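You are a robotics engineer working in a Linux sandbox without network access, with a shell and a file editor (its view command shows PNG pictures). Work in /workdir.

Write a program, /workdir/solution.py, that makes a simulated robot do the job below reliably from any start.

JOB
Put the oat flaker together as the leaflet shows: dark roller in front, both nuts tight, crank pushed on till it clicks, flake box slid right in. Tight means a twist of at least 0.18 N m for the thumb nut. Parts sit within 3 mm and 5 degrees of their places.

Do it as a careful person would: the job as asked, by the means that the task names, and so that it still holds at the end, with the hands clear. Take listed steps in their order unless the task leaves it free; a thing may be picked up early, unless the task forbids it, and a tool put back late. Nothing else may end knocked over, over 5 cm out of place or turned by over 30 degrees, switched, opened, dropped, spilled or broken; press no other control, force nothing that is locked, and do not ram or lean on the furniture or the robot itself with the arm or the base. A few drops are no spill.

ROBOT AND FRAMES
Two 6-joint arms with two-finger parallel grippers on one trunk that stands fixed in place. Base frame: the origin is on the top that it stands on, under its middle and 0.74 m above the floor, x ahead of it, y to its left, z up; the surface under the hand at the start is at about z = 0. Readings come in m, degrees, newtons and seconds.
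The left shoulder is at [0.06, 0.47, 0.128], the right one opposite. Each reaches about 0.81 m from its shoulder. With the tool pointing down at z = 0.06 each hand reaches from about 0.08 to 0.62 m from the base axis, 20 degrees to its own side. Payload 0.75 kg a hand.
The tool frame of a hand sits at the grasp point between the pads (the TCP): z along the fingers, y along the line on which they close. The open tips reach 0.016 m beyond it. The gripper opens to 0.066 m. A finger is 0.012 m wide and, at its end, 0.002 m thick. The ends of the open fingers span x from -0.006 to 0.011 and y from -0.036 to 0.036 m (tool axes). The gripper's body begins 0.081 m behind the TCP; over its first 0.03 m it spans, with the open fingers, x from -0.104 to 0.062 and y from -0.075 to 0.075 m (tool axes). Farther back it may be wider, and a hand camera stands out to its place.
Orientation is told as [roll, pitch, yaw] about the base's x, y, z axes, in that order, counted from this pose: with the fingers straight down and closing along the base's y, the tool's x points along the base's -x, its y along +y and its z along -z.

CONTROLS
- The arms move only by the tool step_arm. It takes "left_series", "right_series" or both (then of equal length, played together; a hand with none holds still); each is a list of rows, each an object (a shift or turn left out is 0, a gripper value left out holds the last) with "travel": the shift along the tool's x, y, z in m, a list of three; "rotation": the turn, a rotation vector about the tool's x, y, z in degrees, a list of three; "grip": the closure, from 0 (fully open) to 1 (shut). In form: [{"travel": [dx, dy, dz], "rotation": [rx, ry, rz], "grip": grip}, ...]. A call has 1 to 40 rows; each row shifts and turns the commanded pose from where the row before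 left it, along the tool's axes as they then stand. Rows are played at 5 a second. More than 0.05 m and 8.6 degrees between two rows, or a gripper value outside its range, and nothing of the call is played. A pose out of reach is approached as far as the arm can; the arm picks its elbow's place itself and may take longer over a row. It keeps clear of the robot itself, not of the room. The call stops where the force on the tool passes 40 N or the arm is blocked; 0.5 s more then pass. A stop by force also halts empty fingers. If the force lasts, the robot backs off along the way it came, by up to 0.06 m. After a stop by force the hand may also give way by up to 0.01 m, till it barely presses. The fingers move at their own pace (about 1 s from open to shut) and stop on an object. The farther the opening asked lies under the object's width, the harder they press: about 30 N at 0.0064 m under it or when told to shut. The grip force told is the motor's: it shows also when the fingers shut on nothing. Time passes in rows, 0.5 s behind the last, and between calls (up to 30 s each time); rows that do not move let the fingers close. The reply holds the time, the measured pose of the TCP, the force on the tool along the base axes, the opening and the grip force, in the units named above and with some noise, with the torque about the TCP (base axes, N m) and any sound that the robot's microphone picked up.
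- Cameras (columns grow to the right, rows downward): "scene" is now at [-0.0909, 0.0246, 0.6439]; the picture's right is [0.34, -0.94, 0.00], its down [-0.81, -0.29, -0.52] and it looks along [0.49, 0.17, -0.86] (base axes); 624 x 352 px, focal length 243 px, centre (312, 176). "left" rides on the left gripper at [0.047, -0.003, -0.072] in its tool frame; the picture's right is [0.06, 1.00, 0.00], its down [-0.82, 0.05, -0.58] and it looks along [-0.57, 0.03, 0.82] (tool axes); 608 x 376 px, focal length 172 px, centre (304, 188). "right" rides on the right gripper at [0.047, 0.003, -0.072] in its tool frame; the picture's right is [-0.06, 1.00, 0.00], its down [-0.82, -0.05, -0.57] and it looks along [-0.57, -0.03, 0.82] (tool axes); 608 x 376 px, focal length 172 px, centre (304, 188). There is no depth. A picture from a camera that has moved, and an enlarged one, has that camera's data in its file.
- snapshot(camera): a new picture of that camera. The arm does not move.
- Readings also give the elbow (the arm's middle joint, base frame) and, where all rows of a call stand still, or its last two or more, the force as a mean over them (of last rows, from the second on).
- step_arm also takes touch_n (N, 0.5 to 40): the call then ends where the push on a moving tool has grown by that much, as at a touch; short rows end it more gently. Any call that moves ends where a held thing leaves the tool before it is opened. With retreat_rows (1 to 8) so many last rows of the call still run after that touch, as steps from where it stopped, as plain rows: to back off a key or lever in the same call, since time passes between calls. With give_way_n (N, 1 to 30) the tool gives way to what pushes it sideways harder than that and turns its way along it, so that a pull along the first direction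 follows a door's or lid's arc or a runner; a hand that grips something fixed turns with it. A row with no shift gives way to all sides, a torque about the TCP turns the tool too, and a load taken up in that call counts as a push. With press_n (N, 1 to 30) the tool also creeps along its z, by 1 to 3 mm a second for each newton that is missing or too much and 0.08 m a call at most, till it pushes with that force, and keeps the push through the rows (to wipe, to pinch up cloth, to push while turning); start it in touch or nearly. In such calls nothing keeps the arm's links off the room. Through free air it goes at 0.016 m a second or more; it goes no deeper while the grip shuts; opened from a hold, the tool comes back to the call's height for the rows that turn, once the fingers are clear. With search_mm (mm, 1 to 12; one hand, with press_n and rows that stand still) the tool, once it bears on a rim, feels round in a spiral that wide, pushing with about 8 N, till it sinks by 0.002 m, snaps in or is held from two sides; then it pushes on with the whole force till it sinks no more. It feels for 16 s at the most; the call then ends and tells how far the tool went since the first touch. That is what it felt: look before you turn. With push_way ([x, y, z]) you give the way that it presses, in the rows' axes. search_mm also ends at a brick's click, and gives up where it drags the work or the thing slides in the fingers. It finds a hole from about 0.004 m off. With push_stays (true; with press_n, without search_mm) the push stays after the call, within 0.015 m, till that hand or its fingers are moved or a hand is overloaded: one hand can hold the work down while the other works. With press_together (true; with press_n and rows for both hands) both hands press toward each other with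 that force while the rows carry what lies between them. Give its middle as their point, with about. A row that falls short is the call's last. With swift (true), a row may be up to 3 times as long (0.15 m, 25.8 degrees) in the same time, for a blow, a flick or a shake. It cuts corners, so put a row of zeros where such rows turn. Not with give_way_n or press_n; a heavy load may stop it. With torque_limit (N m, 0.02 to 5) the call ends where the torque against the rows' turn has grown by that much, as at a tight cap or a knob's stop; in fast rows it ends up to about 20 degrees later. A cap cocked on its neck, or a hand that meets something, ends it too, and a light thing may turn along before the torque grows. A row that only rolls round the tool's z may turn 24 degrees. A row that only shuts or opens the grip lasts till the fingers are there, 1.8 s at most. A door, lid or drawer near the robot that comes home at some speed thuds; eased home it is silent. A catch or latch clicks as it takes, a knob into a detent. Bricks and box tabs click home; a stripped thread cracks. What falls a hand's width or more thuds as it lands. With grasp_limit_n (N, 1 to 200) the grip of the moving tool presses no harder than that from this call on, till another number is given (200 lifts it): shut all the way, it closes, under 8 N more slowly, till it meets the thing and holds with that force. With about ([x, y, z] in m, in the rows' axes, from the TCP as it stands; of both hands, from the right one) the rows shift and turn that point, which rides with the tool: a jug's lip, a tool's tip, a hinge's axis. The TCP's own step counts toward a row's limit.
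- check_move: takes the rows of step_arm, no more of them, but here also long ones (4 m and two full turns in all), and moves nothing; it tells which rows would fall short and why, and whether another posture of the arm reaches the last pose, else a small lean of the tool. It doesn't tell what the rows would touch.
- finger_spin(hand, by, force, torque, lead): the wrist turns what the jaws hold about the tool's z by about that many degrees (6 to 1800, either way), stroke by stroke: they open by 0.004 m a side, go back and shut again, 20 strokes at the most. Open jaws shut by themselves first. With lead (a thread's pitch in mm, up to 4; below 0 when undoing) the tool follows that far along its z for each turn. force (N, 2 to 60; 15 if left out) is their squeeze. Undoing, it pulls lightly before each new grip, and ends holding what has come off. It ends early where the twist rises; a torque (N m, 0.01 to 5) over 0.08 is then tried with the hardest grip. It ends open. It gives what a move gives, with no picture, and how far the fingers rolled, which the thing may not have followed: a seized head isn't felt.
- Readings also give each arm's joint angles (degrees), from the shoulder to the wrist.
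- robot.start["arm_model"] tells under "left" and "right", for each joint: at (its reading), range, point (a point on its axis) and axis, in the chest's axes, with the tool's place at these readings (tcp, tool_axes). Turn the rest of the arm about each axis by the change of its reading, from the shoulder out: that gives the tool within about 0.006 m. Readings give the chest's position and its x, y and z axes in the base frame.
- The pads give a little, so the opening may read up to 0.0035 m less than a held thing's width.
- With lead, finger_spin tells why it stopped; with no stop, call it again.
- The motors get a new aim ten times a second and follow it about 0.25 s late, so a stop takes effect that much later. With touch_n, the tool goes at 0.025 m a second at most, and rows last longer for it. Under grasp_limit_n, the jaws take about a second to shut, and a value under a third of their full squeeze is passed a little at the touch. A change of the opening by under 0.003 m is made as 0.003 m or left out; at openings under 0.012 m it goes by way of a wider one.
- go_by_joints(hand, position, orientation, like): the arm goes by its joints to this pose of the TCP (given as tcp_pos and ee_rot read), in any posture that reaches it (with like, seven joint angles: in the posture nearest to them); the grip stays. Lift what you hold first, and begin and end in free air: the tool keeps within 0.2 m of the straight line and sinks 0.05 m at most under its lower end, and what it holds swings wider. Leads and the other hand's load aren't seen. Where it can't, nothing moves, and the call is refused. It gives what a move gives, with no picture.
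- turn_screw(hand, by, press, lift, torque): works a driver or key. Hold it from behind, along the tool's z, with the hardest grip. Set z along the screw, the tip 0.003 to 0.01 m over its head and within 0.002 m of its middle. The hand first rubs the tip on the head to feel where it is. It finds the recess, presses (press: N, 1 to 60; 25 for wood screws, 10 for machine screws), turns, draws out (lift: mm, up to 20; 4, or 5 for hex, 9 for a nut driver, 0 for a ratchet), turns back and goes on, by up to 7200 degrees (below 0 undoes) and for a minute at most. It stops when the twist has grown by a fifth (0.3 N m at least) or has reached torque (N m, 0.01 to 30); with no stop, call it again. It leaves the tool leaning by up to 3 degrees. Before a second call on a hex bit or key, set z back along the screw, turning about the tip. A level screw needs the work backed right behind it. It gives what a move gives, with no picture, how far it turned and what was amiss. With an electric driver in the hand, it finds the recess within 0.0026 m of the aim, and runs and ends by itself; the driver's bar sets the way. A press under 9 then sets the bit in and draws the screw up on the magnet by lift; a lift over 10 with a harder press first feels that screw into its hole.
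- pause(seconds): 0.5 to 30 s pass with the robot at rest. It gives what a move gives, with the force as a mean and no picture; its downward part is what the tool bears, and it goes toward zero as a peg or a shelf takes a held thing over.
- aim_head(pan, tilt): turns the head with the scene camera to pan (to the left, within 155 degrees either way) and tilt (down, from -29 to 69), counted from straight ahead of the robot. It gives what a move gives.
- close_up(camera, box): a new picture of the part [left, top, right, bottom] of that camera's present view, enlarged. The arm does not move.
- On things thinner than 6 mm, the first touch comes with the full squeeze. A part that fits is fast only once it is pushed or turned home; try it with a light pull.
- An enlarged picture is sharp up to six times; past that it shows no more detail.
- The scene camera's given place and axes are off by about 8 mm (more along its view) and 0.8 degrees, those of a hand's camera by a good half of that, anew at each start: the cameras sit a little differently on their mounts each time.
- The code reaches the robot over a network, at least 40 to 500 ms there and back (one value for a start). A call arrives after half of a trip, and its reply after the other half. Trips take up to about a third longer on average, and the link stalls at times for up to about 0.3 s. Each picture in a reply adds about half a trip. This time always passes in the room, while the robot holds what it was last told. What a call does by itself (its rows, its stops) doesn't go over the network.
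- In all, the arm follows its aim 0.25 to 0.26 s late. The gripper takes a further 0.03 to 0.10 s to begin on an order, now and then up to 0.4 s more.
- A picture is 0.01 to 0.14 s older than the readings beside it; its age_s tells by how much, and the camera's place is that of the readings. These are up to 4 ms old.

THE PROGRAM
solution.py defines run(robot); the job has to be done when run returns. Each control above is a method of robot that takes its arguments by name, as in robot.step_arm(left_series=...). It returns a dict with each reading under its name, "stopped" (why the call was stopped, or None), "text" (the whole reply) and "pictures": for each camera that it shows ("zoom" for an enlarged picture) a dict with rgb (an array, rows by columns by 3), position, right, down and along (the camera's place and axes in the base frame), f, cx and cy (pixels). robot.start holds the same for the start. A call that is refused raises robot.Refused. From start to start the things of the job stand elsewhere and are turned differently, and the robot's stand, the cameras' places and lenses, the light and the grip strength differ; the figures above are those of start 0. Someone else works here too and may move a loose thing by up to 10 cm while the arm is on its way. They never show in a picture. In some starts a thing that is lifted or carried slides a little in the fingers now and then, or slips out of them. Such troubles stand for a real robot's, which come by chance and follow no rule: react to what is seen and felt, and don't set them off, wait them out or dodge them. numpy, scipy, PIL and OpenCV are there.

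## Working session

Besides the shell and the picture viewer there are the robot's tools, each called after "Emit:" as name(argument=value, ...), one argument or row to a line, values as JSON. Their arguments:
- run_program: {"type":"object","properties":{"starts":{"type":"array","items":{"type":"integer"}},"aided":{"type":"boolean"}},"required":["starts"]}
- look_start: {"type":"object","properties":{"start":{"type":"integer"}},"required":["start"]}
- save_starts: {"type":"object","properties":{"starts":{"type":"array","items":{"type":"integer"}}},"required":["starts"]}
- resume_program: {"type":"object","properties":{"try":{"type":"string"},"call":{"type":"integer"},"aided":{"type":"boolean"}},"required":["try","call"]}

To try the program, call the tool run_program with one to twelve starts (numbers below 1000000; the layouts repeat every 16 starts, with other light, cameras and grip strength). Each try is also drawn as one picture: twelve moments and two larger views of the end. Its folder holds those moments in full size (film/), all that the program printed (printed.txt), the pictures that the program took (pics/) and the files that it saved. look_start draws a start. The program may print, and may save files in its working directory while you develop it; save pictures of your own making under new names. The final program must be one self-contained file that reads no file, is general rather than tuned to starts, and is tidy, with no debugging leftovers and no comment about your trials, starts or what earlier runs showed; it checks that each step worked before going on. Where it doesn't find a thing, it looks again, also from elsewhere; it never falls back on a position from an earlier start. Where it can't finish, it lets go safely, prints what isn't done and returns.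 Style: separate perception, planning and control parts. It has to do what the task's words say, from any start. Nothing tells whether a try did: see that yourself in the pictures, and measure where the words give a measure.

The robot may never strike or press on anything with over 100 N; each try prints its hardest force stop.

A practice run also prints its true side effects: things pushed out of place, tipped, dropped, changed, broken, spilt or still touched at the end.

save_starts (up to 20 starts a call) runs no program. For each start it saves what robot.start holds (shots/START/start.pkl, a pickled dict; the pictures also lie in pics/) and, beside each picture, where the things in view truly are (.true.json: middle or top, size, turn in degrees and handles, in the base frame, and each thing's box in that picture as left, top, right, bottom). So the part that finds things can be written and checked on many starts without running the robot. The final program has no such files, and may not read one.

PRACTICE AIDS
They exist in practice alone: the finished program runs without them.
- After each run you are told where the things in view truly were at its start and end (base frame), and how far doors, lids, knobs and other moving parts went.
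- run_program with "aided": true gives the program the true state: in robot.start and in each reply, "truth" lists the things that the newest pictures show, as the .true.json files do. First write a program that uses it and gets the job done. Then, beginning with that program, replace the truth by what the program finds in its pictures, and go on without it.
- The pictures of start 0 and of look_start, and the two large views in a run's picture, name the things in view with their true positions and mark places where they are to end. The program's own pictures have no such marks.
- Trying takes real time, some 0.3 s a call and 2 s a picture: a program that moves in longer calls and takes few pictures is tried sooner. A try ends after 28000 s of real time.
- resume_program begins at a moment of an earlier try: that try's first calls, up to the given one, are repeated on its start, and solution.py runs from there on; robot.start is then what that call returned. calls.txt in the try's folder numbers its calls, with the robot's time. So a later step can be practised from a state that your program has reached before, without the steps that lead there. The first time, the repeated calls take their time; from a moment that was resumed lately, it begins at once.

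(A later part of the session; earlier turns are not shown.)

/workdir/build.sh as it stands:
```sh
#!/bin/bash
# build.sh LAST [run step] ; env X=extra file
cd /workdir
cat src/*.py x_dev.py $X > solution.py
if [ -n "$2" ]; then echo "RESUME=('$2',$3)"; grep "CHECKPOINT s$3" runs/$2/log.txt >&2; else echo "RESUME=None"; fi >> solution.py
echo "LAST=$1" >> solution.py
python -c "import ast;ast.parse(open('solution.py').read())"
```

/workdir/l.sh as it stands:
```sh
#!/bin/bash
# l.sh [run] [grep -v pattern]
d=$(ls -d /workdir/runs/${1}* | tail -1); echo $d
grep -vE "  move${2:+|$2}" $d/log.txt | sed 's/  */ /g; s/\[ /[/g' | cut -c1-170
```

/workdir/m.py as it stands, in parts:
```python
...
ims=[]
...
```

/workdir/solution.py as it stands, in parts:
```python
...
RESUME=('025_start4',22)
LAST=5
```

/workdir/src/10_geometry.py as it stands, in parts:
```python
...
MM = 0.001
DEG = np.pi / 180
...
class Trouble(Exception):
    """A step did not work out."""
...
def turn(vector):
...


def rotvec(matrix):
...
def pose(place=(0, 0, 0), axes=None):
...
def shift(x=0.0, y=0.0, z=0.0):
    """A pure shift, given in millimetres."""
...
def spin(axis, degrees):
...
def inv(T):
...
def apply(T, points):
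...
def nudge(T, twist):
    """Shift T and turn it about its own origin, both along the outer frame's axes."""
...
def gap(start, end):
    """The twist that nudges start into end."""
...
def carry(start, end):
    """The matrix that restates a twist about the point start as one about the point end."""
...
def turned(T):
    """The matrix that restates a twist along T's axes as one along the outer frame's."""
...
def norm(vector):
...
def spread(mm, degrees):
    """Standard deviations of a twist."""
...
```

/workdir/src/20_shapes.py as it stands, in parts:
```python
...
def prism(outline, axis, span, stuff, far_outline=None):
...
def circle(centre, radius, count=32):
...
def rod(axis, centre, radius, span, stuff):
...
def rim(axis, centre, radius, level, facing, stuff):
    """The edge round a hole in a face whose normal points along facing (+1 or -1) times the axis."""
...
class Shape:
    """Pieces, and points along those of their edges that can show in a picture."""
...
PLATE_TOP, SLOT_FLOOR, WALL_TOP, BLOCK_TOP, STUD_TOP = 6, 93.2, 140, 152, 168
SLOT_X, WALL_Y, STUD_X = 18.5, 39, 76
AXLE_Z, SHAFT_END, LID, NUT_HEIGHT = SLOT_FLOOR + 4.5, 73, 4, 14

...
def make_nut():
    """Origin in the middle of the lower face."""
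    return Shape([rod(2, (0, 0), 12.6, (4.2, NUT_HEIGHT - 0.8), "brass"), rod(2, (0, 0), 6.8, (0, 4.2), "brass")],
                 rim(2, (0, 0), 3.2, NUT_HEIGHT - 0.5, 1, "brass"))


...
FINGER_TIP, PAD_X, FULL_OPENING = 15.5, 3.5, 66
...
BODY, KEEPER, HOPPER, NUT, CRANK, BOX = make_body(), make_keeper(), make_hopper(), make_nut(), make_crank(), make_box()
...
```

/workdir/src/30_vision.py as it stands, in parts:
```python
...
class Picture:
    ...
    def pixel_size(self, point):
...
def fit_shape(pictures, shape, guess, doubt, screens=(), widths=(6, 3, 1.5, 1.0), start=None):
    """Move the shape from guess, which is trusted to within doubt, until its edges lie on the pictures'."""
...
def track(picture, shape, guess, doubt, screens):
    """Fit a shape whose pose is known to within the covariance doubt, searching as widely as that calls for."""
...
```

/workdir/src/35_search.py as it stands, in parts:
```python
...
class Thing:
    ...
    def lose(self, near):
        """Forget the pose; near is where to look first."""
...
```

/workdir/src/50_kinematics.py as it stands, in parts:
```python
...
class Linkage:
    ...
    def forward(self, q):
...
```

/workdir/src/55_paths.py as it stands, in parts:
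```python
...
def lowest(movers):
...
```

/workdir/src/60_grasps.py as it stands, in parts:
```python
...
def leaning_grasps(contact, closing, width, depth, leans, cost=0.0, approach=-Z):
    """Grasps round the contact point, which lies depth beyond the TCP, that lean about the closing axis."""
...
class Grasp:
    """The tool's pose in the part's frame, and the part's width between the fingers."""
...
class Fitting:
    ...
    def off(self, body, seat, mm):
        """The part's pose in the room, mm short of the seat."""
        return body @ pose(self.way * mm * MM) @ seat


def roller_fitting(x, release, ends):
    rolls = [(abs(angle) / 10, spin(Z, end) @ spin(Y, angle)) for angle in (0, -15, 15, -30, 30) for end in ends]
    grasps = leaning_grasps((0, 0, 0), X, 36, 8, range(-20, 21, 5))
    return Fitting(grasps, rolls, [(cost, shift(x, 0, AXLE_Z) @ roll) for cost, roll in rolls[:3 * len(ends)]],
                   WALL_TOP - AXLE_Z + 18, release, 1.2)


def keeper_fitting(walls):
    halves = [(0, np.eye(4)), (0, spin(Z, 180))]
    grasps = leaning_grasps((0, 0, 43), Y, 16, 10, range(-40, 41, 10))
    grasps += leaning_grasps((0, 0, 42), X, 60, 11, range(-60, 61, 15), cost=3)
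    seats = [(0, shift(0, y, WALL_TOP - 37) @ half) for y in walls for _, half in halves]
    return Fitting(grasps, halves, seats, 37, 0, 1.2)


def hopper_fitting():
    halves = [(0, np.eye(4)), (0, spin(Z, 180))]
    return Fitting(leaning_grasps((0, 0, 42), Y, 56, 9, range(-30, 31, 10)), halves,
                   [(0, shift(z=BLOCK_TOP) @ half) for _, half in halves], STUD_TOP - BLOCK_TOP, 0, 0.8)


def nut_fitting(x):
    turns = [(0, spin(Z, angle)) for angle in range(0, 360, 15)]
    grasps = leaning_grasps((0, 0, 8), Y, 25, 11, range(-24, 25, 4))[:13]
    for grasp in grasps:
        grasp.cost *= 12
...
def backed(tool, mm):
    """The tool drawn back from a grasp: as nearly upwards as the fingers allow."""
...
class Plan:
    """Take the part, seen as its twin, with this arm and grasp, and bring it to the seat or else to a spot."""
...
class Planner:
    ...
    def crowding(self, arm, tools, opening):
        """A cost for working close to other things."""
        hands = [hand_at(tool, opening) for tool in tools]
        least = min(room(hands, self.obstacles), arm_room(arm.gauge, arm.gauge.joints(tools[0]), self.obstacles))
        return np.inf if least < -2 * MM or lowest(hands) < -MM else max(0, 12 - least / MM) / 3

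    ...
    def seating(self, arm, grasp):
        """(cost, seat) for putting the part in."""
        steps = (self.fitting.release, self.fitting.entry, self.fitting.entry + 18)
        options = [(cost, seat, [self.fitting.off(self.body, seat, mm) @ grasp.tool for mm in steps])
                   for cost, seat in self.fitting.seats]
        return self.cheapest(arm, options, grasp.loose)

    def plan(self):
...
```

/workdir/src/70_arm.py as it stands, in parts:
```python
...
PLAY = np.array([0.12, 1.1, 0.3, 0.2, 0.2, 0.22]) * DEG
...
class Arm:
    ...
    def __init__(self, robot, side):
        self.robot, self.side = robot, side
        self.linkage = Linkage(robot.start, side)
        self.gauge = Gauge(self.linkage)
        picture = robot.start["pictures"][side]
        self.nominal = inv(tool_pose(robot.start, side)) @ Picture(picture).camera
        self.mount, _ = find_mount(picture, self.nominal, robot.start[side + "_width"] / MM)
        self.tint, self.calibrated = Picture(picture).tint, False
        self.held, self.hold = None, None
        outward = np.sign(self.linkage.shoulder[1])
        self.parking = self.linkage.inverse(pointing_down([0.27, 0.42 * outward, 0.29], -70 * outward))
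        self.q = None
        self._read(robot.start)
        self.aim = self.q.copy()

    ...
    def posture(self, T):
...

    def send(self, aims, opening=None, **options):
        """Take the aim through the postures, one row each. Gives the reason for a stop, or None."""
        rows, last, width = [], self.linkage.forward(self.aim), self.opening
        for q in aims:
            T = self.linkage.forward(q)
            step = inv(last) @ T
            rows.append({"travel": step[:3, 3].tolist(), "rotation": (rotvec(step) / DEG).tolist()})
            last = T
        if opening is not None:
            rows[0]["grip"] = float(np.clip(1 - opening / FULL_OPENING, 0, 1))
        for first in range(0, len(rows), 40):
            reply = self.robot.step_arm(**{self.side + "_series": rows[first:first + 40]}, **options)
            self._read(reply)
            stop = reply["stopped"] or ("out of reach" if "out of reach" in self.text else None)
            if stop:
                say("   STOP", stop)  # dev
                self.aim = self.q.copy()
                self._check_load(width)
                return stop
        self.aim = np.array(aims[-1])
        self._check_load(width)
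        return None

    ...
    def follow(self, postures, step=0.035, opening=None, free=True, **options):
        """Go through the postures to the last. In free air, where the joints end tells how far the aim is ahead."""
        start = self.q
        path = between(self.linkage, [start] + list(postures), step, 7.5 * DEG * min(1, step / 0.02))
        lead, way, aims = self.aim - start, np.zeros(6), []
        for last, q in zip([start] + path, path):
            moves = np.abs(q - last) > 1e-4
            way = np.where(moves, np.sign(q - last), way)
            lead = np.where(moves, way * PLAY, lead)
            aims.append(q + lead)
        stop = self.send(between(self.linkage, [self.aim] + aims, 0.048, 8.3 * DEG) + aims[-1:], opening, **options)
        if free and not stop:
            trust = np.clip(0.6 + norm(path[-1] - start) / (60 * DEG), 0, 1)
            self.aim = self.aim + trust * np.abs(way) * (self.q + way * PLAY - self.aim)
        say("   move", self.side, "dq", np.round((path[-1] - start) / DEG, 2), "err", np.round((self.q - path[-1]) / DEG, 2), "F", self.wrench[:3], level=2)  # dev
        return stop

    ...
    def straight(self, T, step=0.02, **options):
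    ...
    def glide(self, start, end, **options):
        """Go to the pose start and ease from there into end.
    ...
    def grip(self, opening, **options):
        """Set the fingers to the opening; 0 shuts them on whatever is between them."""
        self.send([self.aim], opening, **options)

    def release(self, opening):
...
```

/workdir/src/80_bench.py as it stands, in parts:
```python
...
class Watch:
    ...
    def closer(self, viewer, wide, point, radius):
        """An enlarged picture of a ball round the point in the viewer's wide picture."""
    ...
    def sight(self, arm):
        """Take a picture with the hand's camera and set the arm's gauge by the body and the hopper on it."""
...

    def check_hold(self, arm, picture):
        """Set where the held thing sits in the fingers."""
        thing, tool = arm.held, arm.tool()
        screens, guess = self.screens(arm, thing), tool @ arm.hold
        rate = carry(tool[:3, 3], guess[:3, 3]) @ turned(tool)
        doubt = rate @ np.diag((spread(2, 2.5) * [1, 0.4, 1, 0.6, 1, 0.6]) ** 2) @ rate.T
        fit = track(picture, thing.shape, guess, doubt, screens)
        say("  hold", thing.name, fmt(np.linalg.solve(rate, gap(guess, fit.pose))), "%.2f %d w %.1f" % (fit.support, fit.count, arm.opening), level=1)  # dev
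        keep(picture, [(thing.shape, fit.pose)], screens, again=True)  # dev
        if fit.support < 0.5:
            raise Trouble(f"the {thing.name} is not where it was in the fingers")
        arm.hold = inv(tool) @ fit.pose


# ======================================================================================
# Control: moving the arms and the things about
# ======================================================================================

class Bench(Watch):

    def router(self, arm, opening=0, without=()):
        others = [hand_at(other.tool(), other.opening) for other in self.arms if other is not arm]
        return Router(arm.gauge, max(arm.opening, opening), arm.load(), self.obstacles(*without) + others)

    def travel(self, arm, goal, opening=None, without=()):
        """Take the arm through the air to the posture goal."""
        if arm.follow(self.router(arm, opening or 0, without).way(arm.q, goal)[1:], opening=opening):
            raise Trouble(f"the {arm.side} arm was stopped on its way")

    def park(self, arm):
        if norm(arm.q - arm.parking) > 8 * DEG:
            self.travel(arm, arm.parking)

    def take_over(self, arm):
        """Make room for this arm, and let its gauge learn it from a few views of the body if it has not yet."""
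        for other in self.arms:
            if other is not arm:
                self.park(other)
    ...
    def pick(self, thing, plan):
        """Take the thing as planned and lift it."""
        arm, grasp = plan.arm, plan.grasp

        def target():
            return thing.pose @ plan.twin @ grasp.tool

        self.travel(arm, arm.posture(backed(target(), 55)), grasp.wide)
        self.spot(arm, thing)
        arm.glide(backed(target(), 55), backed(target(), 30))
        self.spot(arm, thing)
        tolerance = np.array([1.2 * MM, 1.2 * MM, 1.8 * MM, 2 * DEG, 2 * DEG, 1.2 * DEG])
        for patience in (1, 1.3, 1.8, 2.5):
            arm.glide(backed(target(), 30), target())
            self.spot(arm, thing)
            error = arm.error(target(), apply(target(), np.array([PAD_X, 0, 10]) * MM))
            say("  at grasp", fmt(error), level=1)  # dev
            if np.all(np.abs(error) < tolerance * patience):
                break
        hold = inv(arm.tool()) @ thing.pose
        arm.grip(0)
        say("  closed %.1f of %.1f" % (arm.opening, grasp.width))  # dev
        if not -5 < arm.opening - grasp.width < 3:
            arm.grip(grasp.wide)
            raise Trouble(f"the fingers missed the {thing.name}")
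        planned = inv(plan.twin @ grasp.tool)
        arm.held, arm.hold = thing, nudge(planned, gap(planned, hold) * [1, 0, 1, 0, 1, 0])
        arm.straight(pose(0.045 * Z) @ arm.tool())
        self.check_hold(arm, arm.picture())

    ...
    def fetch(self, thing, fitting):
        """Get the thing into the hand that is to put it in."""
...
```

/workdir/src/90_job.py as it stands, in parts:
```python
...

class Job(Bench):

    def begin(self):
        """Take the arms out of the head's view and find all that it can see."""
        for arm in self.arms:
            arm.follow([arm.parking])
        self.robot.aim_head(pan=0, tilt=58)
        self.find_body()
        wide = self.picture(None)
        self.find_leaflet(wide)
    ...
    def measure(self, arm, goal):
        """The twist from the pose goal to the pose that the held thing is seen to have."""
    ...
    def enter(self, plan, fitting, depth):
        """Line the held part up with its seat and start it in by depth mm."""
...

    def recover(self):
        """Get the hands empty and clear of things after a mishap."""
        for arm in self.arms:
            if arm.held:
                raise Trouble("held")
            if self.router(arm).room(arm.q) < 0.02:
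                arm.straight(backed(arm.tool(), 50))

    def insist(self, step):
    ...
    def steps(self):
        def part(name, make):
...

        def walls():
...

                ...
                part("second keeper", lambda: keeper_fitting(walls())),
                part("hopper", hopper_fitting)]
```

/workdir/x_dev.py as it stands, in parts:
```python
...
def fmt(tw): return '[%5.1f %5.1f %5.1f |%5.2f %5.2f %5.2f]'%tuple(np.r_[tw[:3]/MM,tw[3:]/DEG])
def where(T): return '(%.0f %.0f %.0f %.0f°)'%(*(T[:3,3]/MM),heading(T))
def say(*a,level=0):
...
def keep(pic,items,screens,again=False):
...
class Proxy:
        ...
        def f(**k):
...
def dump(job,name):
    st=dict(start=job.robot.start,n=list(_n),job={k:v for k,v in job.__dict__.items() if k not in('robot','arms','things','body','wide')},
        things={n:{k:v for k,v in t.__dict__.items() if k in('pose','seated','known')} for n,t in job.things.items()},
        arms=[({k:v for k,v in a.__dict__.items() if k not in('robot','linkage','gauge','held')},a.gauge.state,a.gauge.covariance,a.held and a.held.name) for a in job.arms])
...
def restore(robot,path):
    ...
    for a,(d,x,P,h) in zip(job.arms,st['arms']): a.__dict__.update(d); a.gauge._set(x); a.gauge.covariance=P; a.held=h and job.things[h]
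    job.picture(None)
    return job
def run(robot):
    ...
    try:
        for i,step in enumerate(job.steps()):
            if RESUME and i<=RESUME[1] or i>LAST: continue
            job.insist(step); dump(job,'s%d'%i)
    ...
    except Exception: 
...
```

View /workdir/tmp/m.jpg

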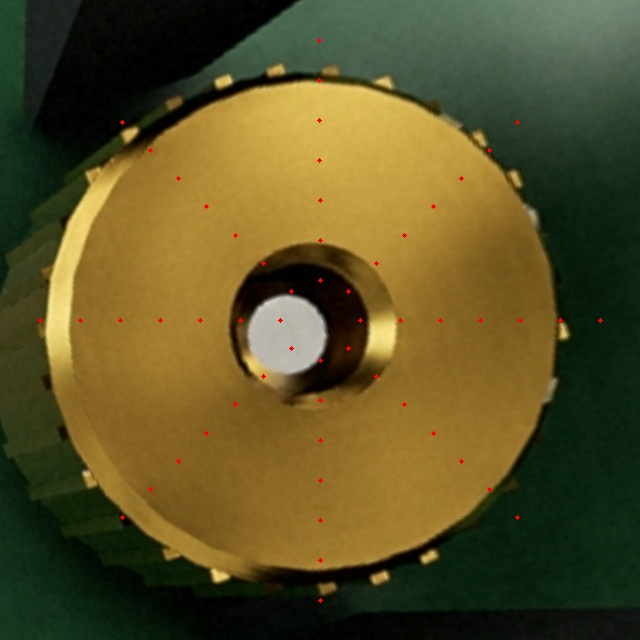

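```bash
cd /workdir && cp -r src tmp/src_bak1 && python - <<'EOF'
import re
def sub(f,a,b):
    s=open(f).read(); assert s.count(a)==1,(f,a,s.count(a)); open(f,'w').write(s.replace(a,b))
sub('src/20_shapes.py','''    return Shape([rod(2, (0, 0), 12.6, (4.2, NUT_HEIGHT - 0.8), "brass"), rod(2, (0, 0), 6.8, (0, 4.2), "brass")],
                 rim(2, (0, 0), 3.2, NUT_HEIGHT - 0.5, 1, "brass"))''','''    chamfer = prism(circle((0, 0), 13), 2, (13.1, 14), "brass", circle((0, 0), 12.1))
    return Shape([rod(2, (0, 0), 13, (4.9, 13.1), "brass"), chamfer, rod(2, (0, 0), 6.8, (0, 4.9), "brass")],
                 rim(2, (0, 0), 4.1, 14, 1, "brass"))''')
sub('src/20_shapes.py','AXLE_Z, SHAFT_END, LID, NUT_HEIGHT = SLOT_FLOOR + 4.5, 73, 4, 14','AXLE_Z, SHAFT_END, LID, NUT_SEAT = SLOT_FLOOR + 4.5, 73, 4, 157.2')
# planning
sub('src/60_grasps.py','''        return body @ pose(self.way * mm * MM) @ seat
''','''        return body @ pose(self.way * mm * MM) @ seat

    def tools(self, body, seat, grasp):
        """The poses that the tool goes through at the seat."""
        return [self.off(body, seat, mm) @ grasp.tool for mm in (self.release, self.entry, self.entry + 18)]


class NutFitting(Fitting):
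    """A nut is set on its stud and then turned by the last joint alone, in strokes to either side."""

    def __init__(self, x):
        turns = [(0, spin(Z, angle)) for angle in range(0, 360, 15)]
        leans = range(-36, 37, 4)
        grasps = leaning_grasps((0, 0, 9), Y, 24.5, 10.5, leans)[:len(leans)]
        for grasp in grasps:
            grasp.cost *= 4
        seats = [(0, shift(x, 0, NUT_SEAT) @ T) for _, T in turns]
        super().__init__(grasps, turns, seats, STUD_TOP - NUT_SEAT, 6, 0.7)

    @staticmethod
    def stroke(grasp):
        """Degrees to either side; a leaning tool tilts the pads on the nut as it turns."""
        return float(np.clip(6.5 / max(norm(grasp.tool[:2, 2]), 0.01), 14, 23))

    def tools(self, body, seat, grasp):
        lowest_tool = self.off(body, seat, 0) @ grasp.tool
        return super().tools(body, seat, grasp) + [lowest_tool @ spin(Z, side * self.stroke(grasp)) for side in (1, -1)]
''')
s=open('src/60_grasps.py').read()
s=re.sub(r'def nut_fitting.*?\n\n\n','',s,flags=re.S); open('src/60_grasps.py','w').write(s)
sub('src/60_grasps.py','''        steps = (self.fitting.release, self.fitting.entry, self.fitting.entry + 18)
        options = [(cost, seat, [self.fitting.off(self.body, seat, mm) @ grasp.tool for mm in steps])
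                   for cost, seat in self.fitting.seats]''','''        options = [(cost, seat, self.fitting.tools(self.body, seat, grasp)) for cost, seat in self.fitting.seats]''')
sub('src/60_grasps.py','''        return np.inf if least < -2 * MM or lowest(hands) < -MM else max(0, 12 - least / MM) / 3''','''        if least < -2 * MM or lowest(hands) < -MM:
            return np.inf
        return max(0, 12 - least / MM) / 3 + 2 * max(0, 3 - least / MM)''')
# arm
sub('src/70_arm.py','''    def send(self, aims, opening=None, **options):
        """Take the aim through the postures, one row each. Gives the reason for a stop, or None."""
        rows, last, width = [], self.linkage.forward(self.aim), self.opening
        for q in aims:
            T = self.linkage.forward(q)
            step = inv(last) @ T
            rows.append({"travel": step[:3, 3].tolist(), "rotation": (rotvec(step) / DEG).tolist()})
            last = T
        if opening is not None:
            rows[0]["grip"] = float(np.clip(1 - opening / FULL_OPENING, 0, 1))
''','''    def send(self, aims, openings=(), **options):
        """Take the aim through the postures and the fingers through the openings, one row each.

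        Gives the reason for a stop, or None."""
        rows, last, width = [], self.linkage.forward(self.aim), self.opening
        for q, opening in itertools.zip_longest(aims, openings):
            T = self.linkage.forward(q)
            step, last = inv(last) @ T, T
            rows.append({"travel": step[:3, 3].round(7).tolist(), "rotation": (rotvec(step) / DEG).round(5).tolist()})
            if opening is not None:
                rows[-1]["grip"] = float(np.clip(1 - opening / FULL_OPENING, 0, 1))
''')
sub('src/70_arm.py','+ aims[-1:], opening, **options)','+ aims[-1:], [opening], **options)')
sub('src/70_arm.py','''        self.send([self.aim], opening, **options)
''','''        self.send([self.aim], [opening], **options)

    def rest_at(self, T):
        """Aim right at the pose that the tool has come to, lest the joints creep on after their lead."""
        self.send([self.posture(T)])

    def rolled(self, q, degrees):
        """The posture with the last joint turned on about the tool's z."""
        return q + np.eye(6)[5] * self.linkage.sense * degrees * DEG

    def twist(self):
        """The torque with which the last joint turns the tool on about its z."""
        return -self.wrench[3:] @ self.tool()[:3, 2]
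''')
# hold
s=open('src/80_bench.py').read()
a=s.index('    def check_hold'); b=s.index('\n\n# ====',a)
s=s[:a]+'''    def check_hold(self, arm, picture):
        """Set where the held thing sits in the fingers: close to where it was taken, unless it has plainly slid."""
        thing, tool = arm.held, arm.tool()
        screens, taken = self.screens(arm, thing), tool @ arm.taken
        rate = carry(tool[:3, 3], taken[:3, 3]) @ turned(tool)
        near, far = (rate @ np.diag((size * [1, 0.4, 1, 0.6, 1, 0.6]) ** 2) @ rate.T for size in (spread(0.8, 1), spread(2.5, 3)))
        fit = track(picture, thing.shape, tool @ arm.hold, far, screens)
        if thing.shape is NUT:
            picture = self.closer(arm, picture, apply(fit.pose, NUT.middle), 1.3 * NUT.radius)
            fit = fit_shape([picture], NUT, fit.pose, far, screens, (8, 5, 3, 2, 1.5, 1.5))
        slide = np.linalg.solve(rate, gap(taken, fit.pose))
        if np.all(np.abs(slide) < spread(2.5, 3)):
            fit = fit_shape([picture], thing.shape, taken, near, screens, (1.5, 1.2), start=fit.pose)
        elif fit.support > 0.5:
            arm.taken = inv(tool) @ fit.pose
        say("  hold", thing.name, fmt(slide), fmt(np.linalg.solve(rate, gap(taken, fit.pose))), "%.2f %d w %.1f" % (fit.support, fit.count, arm.opening), level=1)  # dev
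        keep(picture, [(thing.shape, fit.pose)], screens, again=True)  # dev
        if fit.support < 0.4:
            raise Trouble(f"the {thing.name} is not where it was in the fingers")
        arm.hold = inv(tool) @ fit.pose

    def nut_height(self, arm, thing):
        """How many mm a nut on its stud is above its seat."""
        picture, screens = self.sight(arm), self.screens(arm, thing)
        doubt = np.diag((spread(0.3, 0.7) * [1, 1, 10, 1, 1, 1]) ** 2)
        fit = track(picture, NUT, thing.pose, doubt, screens)
        picture = self.closer(arm, picture, apply(fit.pose, NUT.middle), 1.3 * NUT.radius)
        fit = fit_shape([picture], NUT, thing.pose, doubt, screens, (8, 5, 3, 2, 1.5, 1.5), start=fit.pose)
        error = gap(thing.pose, fit.pose)
        say("  nut", fmt(error), "%.2f %d" % (fit.support, fit.count), "h %.2f" % ((inv(self.body.pose) @ fit.pose)[2, 3] / MM - NUT_SEAT))  # dev
        keep(picture, [(NUT, fit.pose)], screens, again=True)  # dev
        if fit.support < 0.4 or norm(error[:2]) > 3 * MM:
            thing.lose(thing.pose[:3, 3])
            raise Trouble(f"the {thing.name} is not on its stud")
        thing.pose = pose(error[2] * Z) @ thing.pose
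        return (inv(self.body.pose) @ thing.pose)[2, 3] / MM - NUT_SEAT
'''+s[b:]
s=s.replace('''        arm.held, arm.hold = thing, nudge(planned, gap(planned, hold) * [1, 0, 1, 0, 1, 0])
''','''        arm.held = thing
        arm.hold = arm.taken = nudge(planned, gap(planned, hold) * [1, 0, 1, 0, 1, 0])
''')
open('src/80_bench.py','w').write(s)
sub('src/70_arm.py','self.held, self.hold = None, None','self.held, self.hold, self.taken = None, None, None')
sub('src/90_job.py','''    def recover(self):''','''    def screw_on(self, thing, fitting):
        if not thing.seated:
            thing.plan = self.fetch(thing, fitting)
            self.enter(thing.plan, fitting, 7)
            thing.plan.arm.release(NUT_OPEN)
            thing.pose, thing.seated = fitting.off(self.body.pose, thing.plan.seat, fitting.release), True
            dump(self, "s%d" % (20 + (thing.name[0] == "s")))  # dev
        else:
            self.travel(thing.plan.arm, thing.plan.arm.posture(backed(thing.pose @ thing.plan.grasp.tool, 30)), NUT_OPEN)
        arm, grasp = thing.plan.arm, thing.plan.grasp
        self.tighten(arm, thing, grasp, fitting.stroke(grasp))
        arm.straight(backed(arm.tool(), 45))

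    def over_nut(self, arm, tool, angle):
        """The aim that keeps the fingers round the nut, with the tool turned by angle from the pose tool."""
        turn_now = rotvec(inv(tool) @ arm.tool())[2] / DEG
        error = arm.error(tool @ spin(Z, turn_now), apply(tool, np.array([PAD_X, 0, 10]) * MM))
        goal = arm.posture(tool @ spin(Z, angle))
        if norm(error[:3]) > 3 * MM:
            say("  regain", fmt(error))  # dev
            arm.grip(NUT_OPEN + 2)
            arm.glide(backed(tool, 12), tool)
            arm.rest_at(tool)
            return goal
        lead = np.clip(arm.aim - arm.q + 0.15 * (goal - arm.q), -PLAY - 0.3 * DEG, PLAY + 0.3 * DEG)
        return np.r_[(arm.q + lead)[:5], goal[5]]

    def stroke(self, arm, start, opening, degrees):
        """Open the fingers, go to the aim start, shut them to the opening and turn."""
        back, on = (arm.aim + start) / 2, [arm.rolled(start, part * degrees) for part in (0.5, 1, 1, 1)]
        if arm.send([arm.aim, back, start, start, start] + on, [NUT_OPEN, None, None, None, opening]):
            arm.grip(NUT_OPEN + 2)
        say("   stroke", "%.2f" % arm.twist(), "w %.1f" % arm.opening, fmt(gap(self._t @ spin(Z, self._s), arm.tool())))  # dev

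    def tighten(self, arm, thing, grasp, half):
        """Run a nut down in light strokes, then turn it with the hardest grip till it resists enough."""
        heights, idle = [], []
        for count in range(int(15 * 180 / half)):
            if count % (12 if not heights or heights[-1] > 1.8 else 4) == 0:
                arm.grip(NUT_OPEN)
                heights.append(self.nut_height(arm, thing))
                if heights[-1] < 0.15:
                    break
            tool = thing.pose @ grasp.tool
            self._t, self._s = tool, half  # dev
            self.stroke(arm, self.over_nut(arm, tool, -half), 21, 2 * half)
            idle.append(arm.twist())
            if heights[-1] < 1.8 and idle[-1] > np.median(idle) + 0.09:
                break
        else:
            raise Trouble(f"the {thing.name} does not run down")
        friction, firm = np.median(idle) if idle else 0.05, 0
        for _ in range(12):
            self.stroke(arm, self.over_nut(arm, thing.pose @ grasp.tool, -half), 0, 0)
            peak = 0
            for _ in range(int(2 * half / 3.5)):
                arm.send([arm.rolled(arm.aim, 3.5)] * 3)
                peak = max(peak, arm.twist() - friction)
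                say("   firm %.2f w %.1f" % (arm.twist(), arm.opening))  # dev
                if peak > 0.3:
                    break
            arm.send([arm.aim] * 3, [NUT_OPEN])
            say("   opened %.2f" % arm.twist())  # dev
            firm += peak - max(0, arm.twist() - friction - 0.05) > 0.21
            if (firm and peak > 0.3 or firm > 2) and self.nut_height(arm, thing) < 1.2:
                return
        raise Trouble(f"the {thing.name} does not get tight")

    def recover(self):''')
sub('src/90_job.py','class Job(Bench):\n','NUT_OPEN = 32\n\n\nclass Job(Bench):\n')
sub('src/90_job.py','''                part("hopper", hopper_fitting)]''','''                part("hopper", hopper_fitting),
                lambda: self.screw_on(self.things["first nut"], NutFitting(-STUD_X)),
                lambda: self.screw_on(self.things["second nut"], NutFitting(STUD_X))]''')
sub('x_dev.py',"if k in('pose','seated','known')}","if k in('pose','seated','clues')}|({'plan':(job.arms.index(t.plan.arm),t.plan.grasp.__dict__,t.plan.twin,t.plan.seat)} if getattr(t,'plan',None) else {})")
sub('x_dev.py',"    job.picture(None)\n","""    for t in job.things.values():
        if getattr(t,'plan',None):
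            a,g,tw,se=t.plan; G=Grasp(g['tool'],g['width'],g['cost']); t.plan=Plan(0,job.arms[a],G,tw,se)
    for a in job.arms:
        if a.held and getattr(a,'taken',None) is None: a.taken=a.hold
    job.picture(None)
""")
sub('x_dev.py',"if RESUME and i<=RESUME[1] or i>LAST: continue","if RESUME and i<={20:5,21:6}.get(RESUME[1],RESUME[1]) or i>LAST: continue")
EOF
grep -n "NUT_HEIGHT\|nut_fitting" src/*.py; ./build.sh 7 011_start4 5
```

```text
209 209 CHECKPOINT s5 call 209
```

Emit:
resume_program(
  try="011_start4",
  call=209,
)

```text
start 4: the program ran to its end; ended at 590 s after 206 calls; force stops 0; side effects: none; picture: runs/027_start4/film.png
truly, at the start (base frame, m): dark drive roller middle [0.196, 0.213, 0.026], turned 149.0 degrees; pale roller middle [0.266, 0.181, 0.026], turned 149.0 degrees; bearing keeper middle [0.436, 0.141, 0.024], turned 146.0 degrees; bearing keeper middle [0.441, 0.252, 0.024], turned -124.0 degrees; hopper middle [0.483, -0.176, 0.028], turned 34.0 degrees; flake box middle [0.245, 0.432, 0.022], turned 158.0 degrees; thumb nut middle [0.221, -0.276, 0.007], turned -100.0 degrees; thumb nut middle [0.327, -0.26, 0.007], turned 83.0 degrees; crank middle [0.272, -0.161, 0.01], turned -22.0 degrees; roller rest middle [0.232, 0.201, 0.006], turned -121.0 degrees
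truly, at the end (base frame, m): dark drive roller middle [0.301, -0.01, 0.098], turned -180.0 degrees; bearing keeper middle [0.321, 0.04, 0.128], turned 90.0 degrees; hopper middle [0.32, 0.0, 0.18], turned -90.0 degrees; flake box middle [0.245, 0.432, 0.022], turned 158.0 degrees; thumb nut middle [0.244, 0.0, 0.164], turned -114.0 degrees; thumb nut middle [0.396, 0.0, 0.17], turned -7.0 degrees; crank middle [0.272, -0.161, 0.01], turned -22.0 degrees; roller rest middle [0.232, 0.201, 0.006], turned -121.0 degrees; leaflet middle [0.663, 0.266, 0.133], turned -91.0 degrees
, line 1236, in posture
    raise Trouble(f"the {self.side} hand does not reach that far")
<run_path>.Trouble: the right hand does not reach that far
```

```bash
cd /workdir && ./l.sh "" "sight" | cut -c1-400 | head -150
```

```text
/workdir/runs/027_start4
211 209 PLAN first nut right 2.3 direct
213 220 spot first nut [2.1 12.0 -0.1 | 0.07 0.10 0.04] 0.00 0.34 140
213 220 TROUBLE the first nut is no longer where it was
217 224 search first nut [0.75] (238 -202 0 3°)
217 224 PLAN first nut right 2.3 direct
219 233 spot first nut [1.9 0.1 -0.8 | 0.00 -0.26 -0.14] 0.68 0.85 137
221 235 spot first nut [-1.1 0.2 0.9 |-0.07 -0.02 -0.20] 0.62 0.76 140
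223 238 spot first nut [-0.4 0.3 0.6 |-0.06 -0.10 -0.98] 0.54 0.69 140
223 238 at grasp [-0.2 0.2 0.6 |-0.20 -0.17 -0.99]
224 240 closed 24.0 of 24.5
227 241 hold first nut [0.1 -0.2 -0.8 |-0.21 0.03 -0.01] [0.1 -0.2 -0.7 |-0.06 -0.01 -0.03] 0.94 121 w 24.0
230 245 hold first nut [0.1 -0.2 -0.9 | 0.21 0.04 0.01] [0.1 -0.2 -0.9 | 0.19 0.02 -0.05] 0.92 121 w 24.0
233 248 hold first nut [0.2 -0.3 -1.0 | 0.28 0.32 0.01] [0.1 -0.3 -0.9 | 0.25 0.17 -0.07] 0.92 119 w 24.0
233 248 hover [0.0 0.0 0.2 | 0.30 -0.11 0.12]
236 251 hold first nut [-1.9 -0.2 4.0 | 0.98 -16.70 0.27] [-1.9 -0.2 4.0 | 0.98 -16.70 0.27] 0.62 95 w 24.0
236 251 peck 0 [8.4 -0.4 -4.3 | 0.25 -17.09 -0.36] [2.3 5.9 5.6 -0.18 0.04 -0.04]
237 252 CHECKPOINT s20 call 237
240 253 nut [-0.4 0.3 0.7 |-0.06 -0.42 0.05] 0.89 140 h 6.67
240 253 regain [-1.0 0.2 -2.8 |-1.30 0.08 -0.00]
244 261 stroke 0.02 w 25.2 [-1.7 0.2 0.2 | 0.17 -0.05 0.49]
245 264 stroke 0.07 w 24.8 [-1.9 0.2 0.1 | 0.13 -0.14 0.39]
246 267 stroke 0.07 w 24.3 [-1.8 0.2 0.1 | 0.17 -0.05 0.59]
247 271 stroke 0.02 w 24.1 [-2.2 0.3 -0.1 | 0.17 -0.05 0.59]
248 274 stroke 0.04 w 24.1 [-2.7 0.6 -0.6 | 0.13 -0.14 0.78]
249 277 stroke 0.04 w 24.1 [-2.3 0.4 -0.6 | 0.21 0.04 0.48]
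250 281 stroke 0.01 w 24.0 [-2.3 0.4 -1.0 | 0.21 0.04 0.58]
251 284 stroke 0.05 w 24.1 [-1.9 0.2 -0.5 | 0.17 -0.05 0.48]
252 288 stroke 0.03 w 24.1 [-1.7 0.1 -0.1 | 0.12 -0.14 0.39]
253 291 stroke 0.03 w 24.1 [-1.3 0.0 0.6 | 0.12 -0.14 0.39]
254 294 stroke 0.02 w 24.1 [-0.2 -0.5 0.7 | 0.04 -0.33 0.49]
255 297 stroke 0.04 w 24.1 [-0.7 -0.2 0.6 | 0.12 -0.14 0.39]
258 298 nut [-0.3 0.4 -1.4 |-0.23 -0.30 -0.02] 0.92 140 h 5.24
259 302 stroke 0.07 w 24.1 [-0.5 -0.4 2.0 | 0.25 -0.04 0.49]
260 305 stroke 0.07 w 24.1 [0.5 -0.8 2.0 | 0.11 -0.31 0.29]
261 309 stroke 0.04 w 24.1 [-0.6 -0.6 1.9 | 0.29 -0.17 0.28]
262 312 stroke 0.04 w 24.1 [-0.1 -0.8 0.6 | 0.11 -0.31 0.28]
263 315 stroke 0.05 w 24.1 [-2.0 0.1 0.9 | 0.24 -0.04 0.58]
264 318 stroke 0.00 w 24.1 [-1.1 -0.3 0.7 | 0.24 -0.26 0.38]
265 322 stroke 0.05 w 24.1 [-0.0 -0.8 0.2 | 0.19 -0.35 0.28]
266 325 stroke 0.01 w 24.1 [-1.3 -0.3 0.8 | 0.28 -0.17 0.48]
267 328 stroke 0.13 w 24.1 [-1.3 -0.0 2.1 | 0.28 -0.17 0.49]
268 331 stroke 0.04 w 24.1 [-0.1 -0.5 2.0 | 0.24 -0.27 0.49]
269 334 stroke 0.10 w 24.1 [-0.6 -0.2 1.5 | 0.24 -0.27 0.58]
270 338 stroke 0.08 w 24.1 [-0.8 -0.2 1.6 | 0.23 -0.27 0.49]
273 339 nut [-0.4 0.3 -1.1 |-0.40 -0.22 -0.05] 0.90 140 h 4.12
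273 339 regain [-2.7 1.5 -1.1 |-0.32 0.57 0.00]
277 347 stroke 0.06 w 24.1 [-0.1 -0.6 -2.4 |-0.18 -0.18 0.57]
278 350 stroke 0.05 w 24.1 [-2.1 0.3 -2.6 |-0.14 -0.09 0.47]
278 350 regain [2.0 -0.3 2.6 | 0.14 0.09 0.00]
282 358 stroke 0.05 w 24.1 [-2.6 0.2 4.2 | 0.46 -0.18 0.70]
282 358 regain [2.6 -0.3 -4.2 |-0.46 0.17 0.00]
286 365 stroke 0.07 w 24.0 [-2.0 0.3 -7.3 |-0.40 0.12 0.86]
286 365 regain [2.1 -0.3 7.3 | 0.40 -0.11 0.00]
290 373 stroke 0.08 w 24.0 [-2.8 0.5 0.6 | 0.22 -0.18 0.38]
291 376 stroke 0.03 w 24.0 [-4.2 1.1 -0.1 | 0.31 -0.00 0.78]
291 376 regain [4.2 -1.2 0.1 |-0.31 0.00 0.00]
295 384 stroke 0.05 w 24.1 [-1.8 0.0 -1.1 | 0.09 -0.01 0.78]
296 388 stroke 0.03 w 24.1 [-3.0 0.6 -1.3 | 0.13 0.08 0.78]
296 388 regain [3.0 -0.7 1.3 |-0.13 -0.08 0.00]
300 395 stroke 0.03 w 24.1 [-2.2 0.6 -6.6 |-0.37 0.21 0.76]
300 395 regain [2.2 -0.5 6.6 | 0.37 -0.20 0.00]
304 403 stroke 0.03 w 24.1 [-3.2 0.7 -0.2 | 0.36 -0.14 0.88]
304 403 regain [3.2 -0.8 0.2 |-0.36 0.13 0.00]
308 411 stroke 0.05 w 24.1 [-0.8 -0.2 -3.4 |-0.19 -0.10 0.27]
308 411 regain [0.8 0.2 3.4 | 0.19 0.10 0.00]
312 418 stroke 0.05 w 24.1 [-3.2 0.8 -0.5 | 0.26 0.13 0.58]
315 420 nut [-0.4 0.3 -1.2 |-0.44 -0.21 -0.02] 0.87 140 h 2.90
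316 423 stroke 0.02 w 24.1 [-2.7 0.1 0.9 | 0.43 0.14 0.58]
317 427 stroke 0.06 w 24.1 [-2.7 0.1 1.2 | 0.34 -0.04 0.48]
318 430 stroke 0.01 w 24.1 [-1.9 -0.2 1.4 | 0.30 -0.13 0.58]
319 433 stroke 0.03 w 24.1 [-2.4 0.0 1.4 | 0.34 -0.04 0.48]
320 436 stroke 0.03 w 24.1 [-1.7 -0.3 1.2 | 0.30 -0.13 0.38]
321 440 stroke 0.06 w 24.0 [-2.8 0.1 1.8 | 0.39 0.05 0.69]
321 440 regain [2.8 -0.2 -1.8 |-0.39 -0.05 0.00]
325 447 stroke 0.06 w 24.1 [-1.1 -0.3 -1.0 | 0.05 -0.15 0.38]
326 451 stroke 0.04 w 24.1 [-2.1 0.2 -1.0 | 0.09 -0.07 0.58]
327 454 stroke 0.06 w 24.1 [-1.8 0.1 -0.9 | 0.09 -0.06 0.38]
328 457 stroke 0.05 w 24.1 [-1.6 0.0 -0.8 | 0.05 -0.16 0.68]
329 460 stroke 0.08 w 24.1 [-1.9 0.1 -0.8 | 0.18 -0.11 0.58]
330 463 stroke 0.03 w 24.1 [-1.9 0.1 -0.5 | 0.18 -0.11 0.48]
333 464 nut [-0.3 0.3 -1.3 |-0.43 -0.21 -0.00] 0.89 140 h 1.58
334 468 stroke 0.02 w 24.0 [-1.9 -0.2 1.6 | 0.22 -0.13 0.50]
335 471 stroke 0.03 w 24.1 [-2.4 0.0 1.6 | 0.39 0.01 0.60]
336 474 stroke 0.06 w 24.1 [-1.9 -0.2 2.0 | 0.30 -0.17 0.40]
337 478 stroke 0.03 w 24.1 [-1.2 -0.4 2.2 | 0.30 -0.17 0.40]
340 478 nut [-0.3 0.3 -0.2 |-0.08 -0.39 -0.04] 0.91 140 h 1.34
341 482 stroke 0.06 w 24.1 [-0.7 -0.5 2.5 | 0.33 -0.15 0.50]
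342 486 stroke 0.06 w 24.1 [-1.2 -0.3 2.4 | 0.37 -0.05 0.40]
343 489 stroke 0.06 w 24.1 [-0.6 -0.5 1.8 | 0.36 -0.28 0.10]
344 492 stroke 0.02 w 24.1 [-1.6 -0.1 1.6 | 0.41 -0.19 0.50]
347 493 nut [-0.3 0.3 -0.5 |-0.36 -0.17 -0.05] 0.80 140 h 0.89
348 497 stroke 0.04 w 24.1 [-2.1 -0.2 1.8 | 0.42 -0.18 0.59]
349 500 stroke -0.00 w 24.1 [-2.0 -0.3 1.8 | 0.33 -0.14 0.50]
350 503 stroke 0.03 w 24.1 [-1.3 -0.5 1.9 | 0.33 -0.14 0.60]
351 506 stroke 0.09 w 25.0 [2.0 -1.7 2.4 | 0.21 -0.63 0.40]
354 507 nut [-0.3 0.2 -0.4 |-0.27 -0.28 -0.07] 0.91 140 h 0.50
354 507 regain [-1.8 1.8 -2.3 |-0.24 0.63 0.00]
358 516 stroke 0.12 w 25.2 [1.4 -1.4 -2.2 |-0.22 -0.12 0.78]
358 516 regain [-1.4 1.5 2.2 | 0.21 0.12 0.00]
362 524 stroke 0.15 w 25.2 [-0.2 -0.6 -3.5 |-0.28 -0.21 0.97]
362 524 regain [0.2 0.6 3.5 | 0.27 0.22 0.00]
366 532 stroke 0.05 w 24.7 [-1.5 1.8 -1.0 | 0.11 -0.26 45.96]
367 533 firm 0.27 w 24.7
368 534 firm 0.24 w 24.8
369 536 firm 0.21 w 24.8
370 537 firm 0.13 w 24.8
371 538 firm 0.04 w 24.5
372 539 firm 0.04 w 24.1
373 540 firm 0.09 w 24.0
374 542 firm 0.29 w 23.8
375 543 firm 0.34 w 24.0
376 544 firm 0.40 w 24.0
377 546 opened -0.00
379 546 nut [-0.4 0.3 0.2 |-0.19 -0.51 -0.01] 0.84 140 h 0.67
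380 548 CHECKPOINT s6 call 380
381 548 PLAN second nut right 11.9 direct
383 554 spot second nut [1.1 0.4 2.0 | 0.01 0.03 -0.01] 0.84 0.93 88
385 556 spot second nut [-0.4 0.6 1.5 | 0.02 0.01 -0.01] 0.78 0.90 88
387 559 spot second nut [-0.1 -0.2 1.3 |-0.01 0.03 -0.05] 0.81 0.95 88
387 559 at grasp [0.9 0.0 2.0 | 0.04 0.22 -0.20]
389 562 spot second nut [0.1 0.0 0.8 |-0.00 0.03 -0.11] 0.77 0.92 88
389 562 at grasp [-0.3 0.5 0.2 |-0.20 0.07 0.17]
390 563 closed 24.7 of 24.5
393 565 hold second nut [0.4 -0.1 -1.5 |-0.76 -0.85 -0.46] [0.3 -0.0 -1.4 | 0.04 -0.25 -0.02] 0.84 88 w 24.7
396 570 hold second nut [-1.2 -0.3 0.8 | 0.28 -1.41 0.14] [-1.2 -0.2 0.7 | 0.11 -0.19 -0.09] 0.66 88 w 24.7
399 573 hold second nut [-0.4 -0.5 0.8 |-0.46 -0.28 -0.12] [-0.4 -0.4 0.7 | 0.08 -0.04 -0.11] 0.64 88 w 24.7
399 573 hover [-0.7 -0.2 -0.9 |-0.10 -0.05 0.14]
402 576 hold second nut [-0.0 -0.2 1.0 |-0.29 1.72 0.01] [0.2 -0.1 0.9 | 0.04 0.22 0.00] 0.67 84 w 24.5
402 576 peck 0 [-0.0 0.9 -0.7 | 0.82 -0.18 -0.19] [5.5 5.6 4.3 -0.13 0.16 0.05]
405 579 hold second nut [0.3 -0.2 2.8 |-0.03 0.60 -0.18] [0.3 -0.2 2.8 |-0.03 0.60 -0.18] 0.75 80 w 24.0
405 579 hover [-0.1 0.8 -5.9 |-0.23 0.15 0.04]
408 582 hold second nut [-0.0 -0.0 0.4 |-0.10 -0.41 0.06] [-0.0 -0.0 0.4 |-0.01 -0.09 0.00] 0.76 80 w 24.0
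408 582 hover [-0.1 0.6 -5.9 |-0.87 0.20 0.14]
411 585 hold second nut [-0.1 -0.0 1.0 |-0.15 0.72 -0.28] [0.0 -0.0 0.9 |-0.01 0.05 -0.02] 0.69 78 w 23.8
411 585 peck 1 [0.0 1.0 -0.8 | 1.28 -0.43 -0.18] [8. 10. 3. -0.11 0.21 0.05]
414 588 hold second nut [-0.2 -0.0 3.0 | 0.05 -0.14 -0.05] [-0.2 -0.0 3.0 | 0.05 -0.14 -0.05] 0.71 76 w 23.6
414 588 hover [-0.7 0.6 -5.8 |-0.63 0.30 0.17]
415 590 !! step_arm stopped in row 5 (right hand): the held thing left the tool; the commanded pose is now the measured one
415 590 STOP stopped in row 5 (right hand): the held thing left the tool; the commanded pose is now the measured one
415 590 TROUBLE the second nut slipped out of the fingers
415 590 Traceback (most recent call last):
 File "solution.py", line 1806, in insist
 return step()
 File "solution.py", line 1827, in <lambda>
 lambda: self.screw_on(self.things["second nut"], NutFitting(STUD_X))]
 ~~~~~~~~~~~~~^^^^^^^^^^^^^^^^^^^^^^^^^^^^^^^^^^^^^^^^^^^^^^^
 File "solution.py", line 1730, in screw_on
 self.enter(thing.plan, fitting, 7)
 ~~~~~~~~~~^^^^^^^^^^^^^^^^^^^^^^^^
```

```bash
cd /workdir && ./l.sh "" | sed -n '/^39[4-9]\|^40[0-9]\|^23[4-6]/p' | grep sight; python m.py 027 3 0.42 233 236 399 402 405 414
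```

```text
235 251 sight body [0.3 -0.1 -0.0 | 0.07 0.06 0.01] 1.00 209 
235 251 sight hopper [-0.1 -0.3 0.1 | 0.05 -0.04 0.07] 0.87 407 
395 570 sight body [0.0 0.0 0.0 | 0.00 0.00 0.00] 0.00 0 BAD
395 570 sight hopper [0.4 -0.3 0.1 |-0.15 0.03 0.03] 0.98 463 
398 573 sight body [0.0 0.0 0.0 | 0.00 0.00 0.00] 0.00 0 BAD
398 573 sight hopper [0.1 -0.1 -0.1 |-0.11 0.00 0.02] 0.97 460 
401 576 sight body [0.0 0.0 0.0 | 0.00 0.00 0.00] 0.00 0 BAD
401 576 sight hopper [0.1 -0.1 -0.1 |-0.07 -0.01 0.00] 0.97 461 
404 579 sight body [0.0 0.0 0.0 | 0.00 0.00 0.00] 0.00 0 BAD
404 579 sight hopper [0.0 -0.1 -0.0 |-0.04 0.00 -0.00] 0.97 462 
407 582 sight body [0.0 0.0 0.0 | 0.00 0.00 0.00] 0.00 0 BAD
407 582 sight hopper [0.0 -0.0 -0.1 |-0.04 -0.01 0.01] 0.98 463 
(632, 1533, 3)
```

View /workdir/tmp/m.jpg

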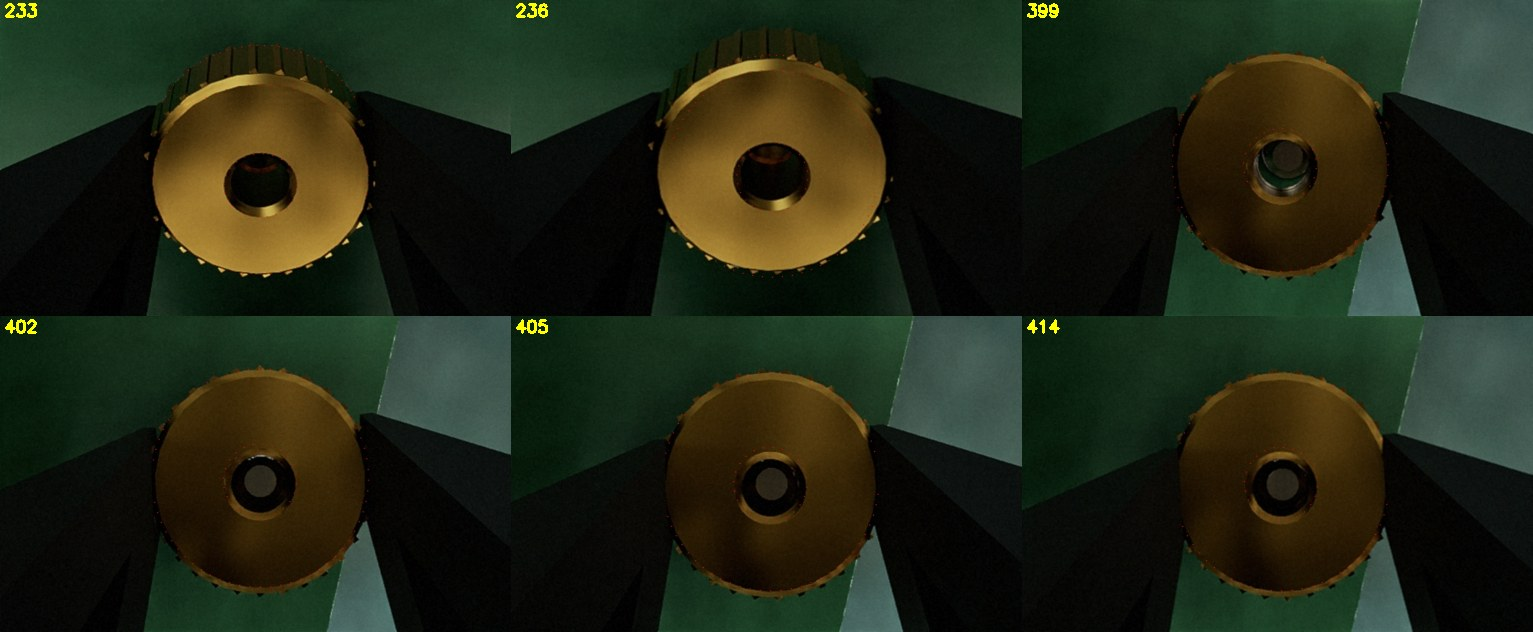

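```bash
cd /workdir && python - <<'EOF'
def sub(f,a,b):
    s=open(f).read(); assert s.count(a)==1,(f,a,s.count(a)); open(f,'w').write(s.replace(a,b))
s=open('src/80_bench.py').read()
a=s.index('        fit = track(picture, thing.shape, tool @ arm.hold, far, screens)'); b=s.index('        keep(picture, [(thing.shape, fit.pose)], screens, again=True)  # dev\n        if fit.support < 0.4:')
s=s[:a]+'''        if thing.shape is NUT:
            picture = self.closer(arm, picture, apply(tool @ arm.hold, NUT.middle), 1.5 * NUT.radius)
        rough = 1.2 * MM / picture.pixel_size(taken[:3, 3])
        fit = fit_shape([picture], thing.shape, taken, near, screens, np.geomspace(max(rough, 2), 1.2, 5), tool @ arm.hold)
        slid = track(picture, thing.shape, tool @ arm.hold, far, screens)
        say("  hold", thing.name, *["%s %.2f" % (fmt(np.linalg.solve(rate, gap(taken, f.pose))), f.support) for f in (fit, slid)], "%d w %.1f" % (fit.count, arm.opening), level=1)  # dev
        if slid.support > fit.support + 0.1:
            fit = slid
        if np.any(np.abs(np.linalg.solve(rate, gap(taken, fit.pose))) > spread(2, 2.5)):
            arm.taken = inv(tool) @ fit.pose
'''+s[b:]
open('src/80_bench.py','w').write(s)
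EOF
cat > x_n5.py <<'EOF'
def extra(job):
    thing=job.things['second nut']; fitting=NutFitting(STUD_X)
    plan=job.insist(lambda:job.fetch(thing,fitting)); arm=plan.arm; body=job.body.pose
    say('grasp',plan.grasp.tool[:3,2],where(plan.seat),fitting.stroke(plan.grasp))
    off=lambda mm: fitting.off(body,plan.seat,fitting.entry+mm)
    tool=lambda mm: off(mm)@inv(arm.hold)
    def rep(tag): say(tag,fmt(gap(off(0),arm.tool()@arm.hold)),arm.wrench,(arm.aim-arm.q)/DEG)
    job.travel(arm,arm.posture(tool(28))); job.measure(arm,off(28))
    for i in range(3):
        arm.glide(tool(22),tool(5)); e=job.measure(arm,off(5)); say('hover',fmt(e))
        if norm(e[:2])<0.7*MM: break
    dump(job,'s30')
    arm.glide(tool(14),tool(-7),free=False); rep('peck'); job.measure(arm,off(0)); rep('seen')
    dump(job,'s31')
    dq=(arm.posture(tool(-7))-arm.posture(tool(0)))/7
    for i in range(4):
        arm.send([arm.aim+dq*3]*3); rep('press')
    job.measure(arm,off(0)); rep('seen')
    for a in (-10,10,10,-10):
        arm.send([arm.rolled(arm.aim,a)]*3); rep('twist')
    job.measure(arm,off(0)); rep('seen')
    for i in range(8):
        arm.send([arm.aim-dq*5]*3); rep('pull')
    job.measure(arm,off(0)); rep('seen')
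EOF
X=x_n5.py ./build.sh 6 027_start4 6
```

```text
380 548 CHECKPOINT s6 call 380
```

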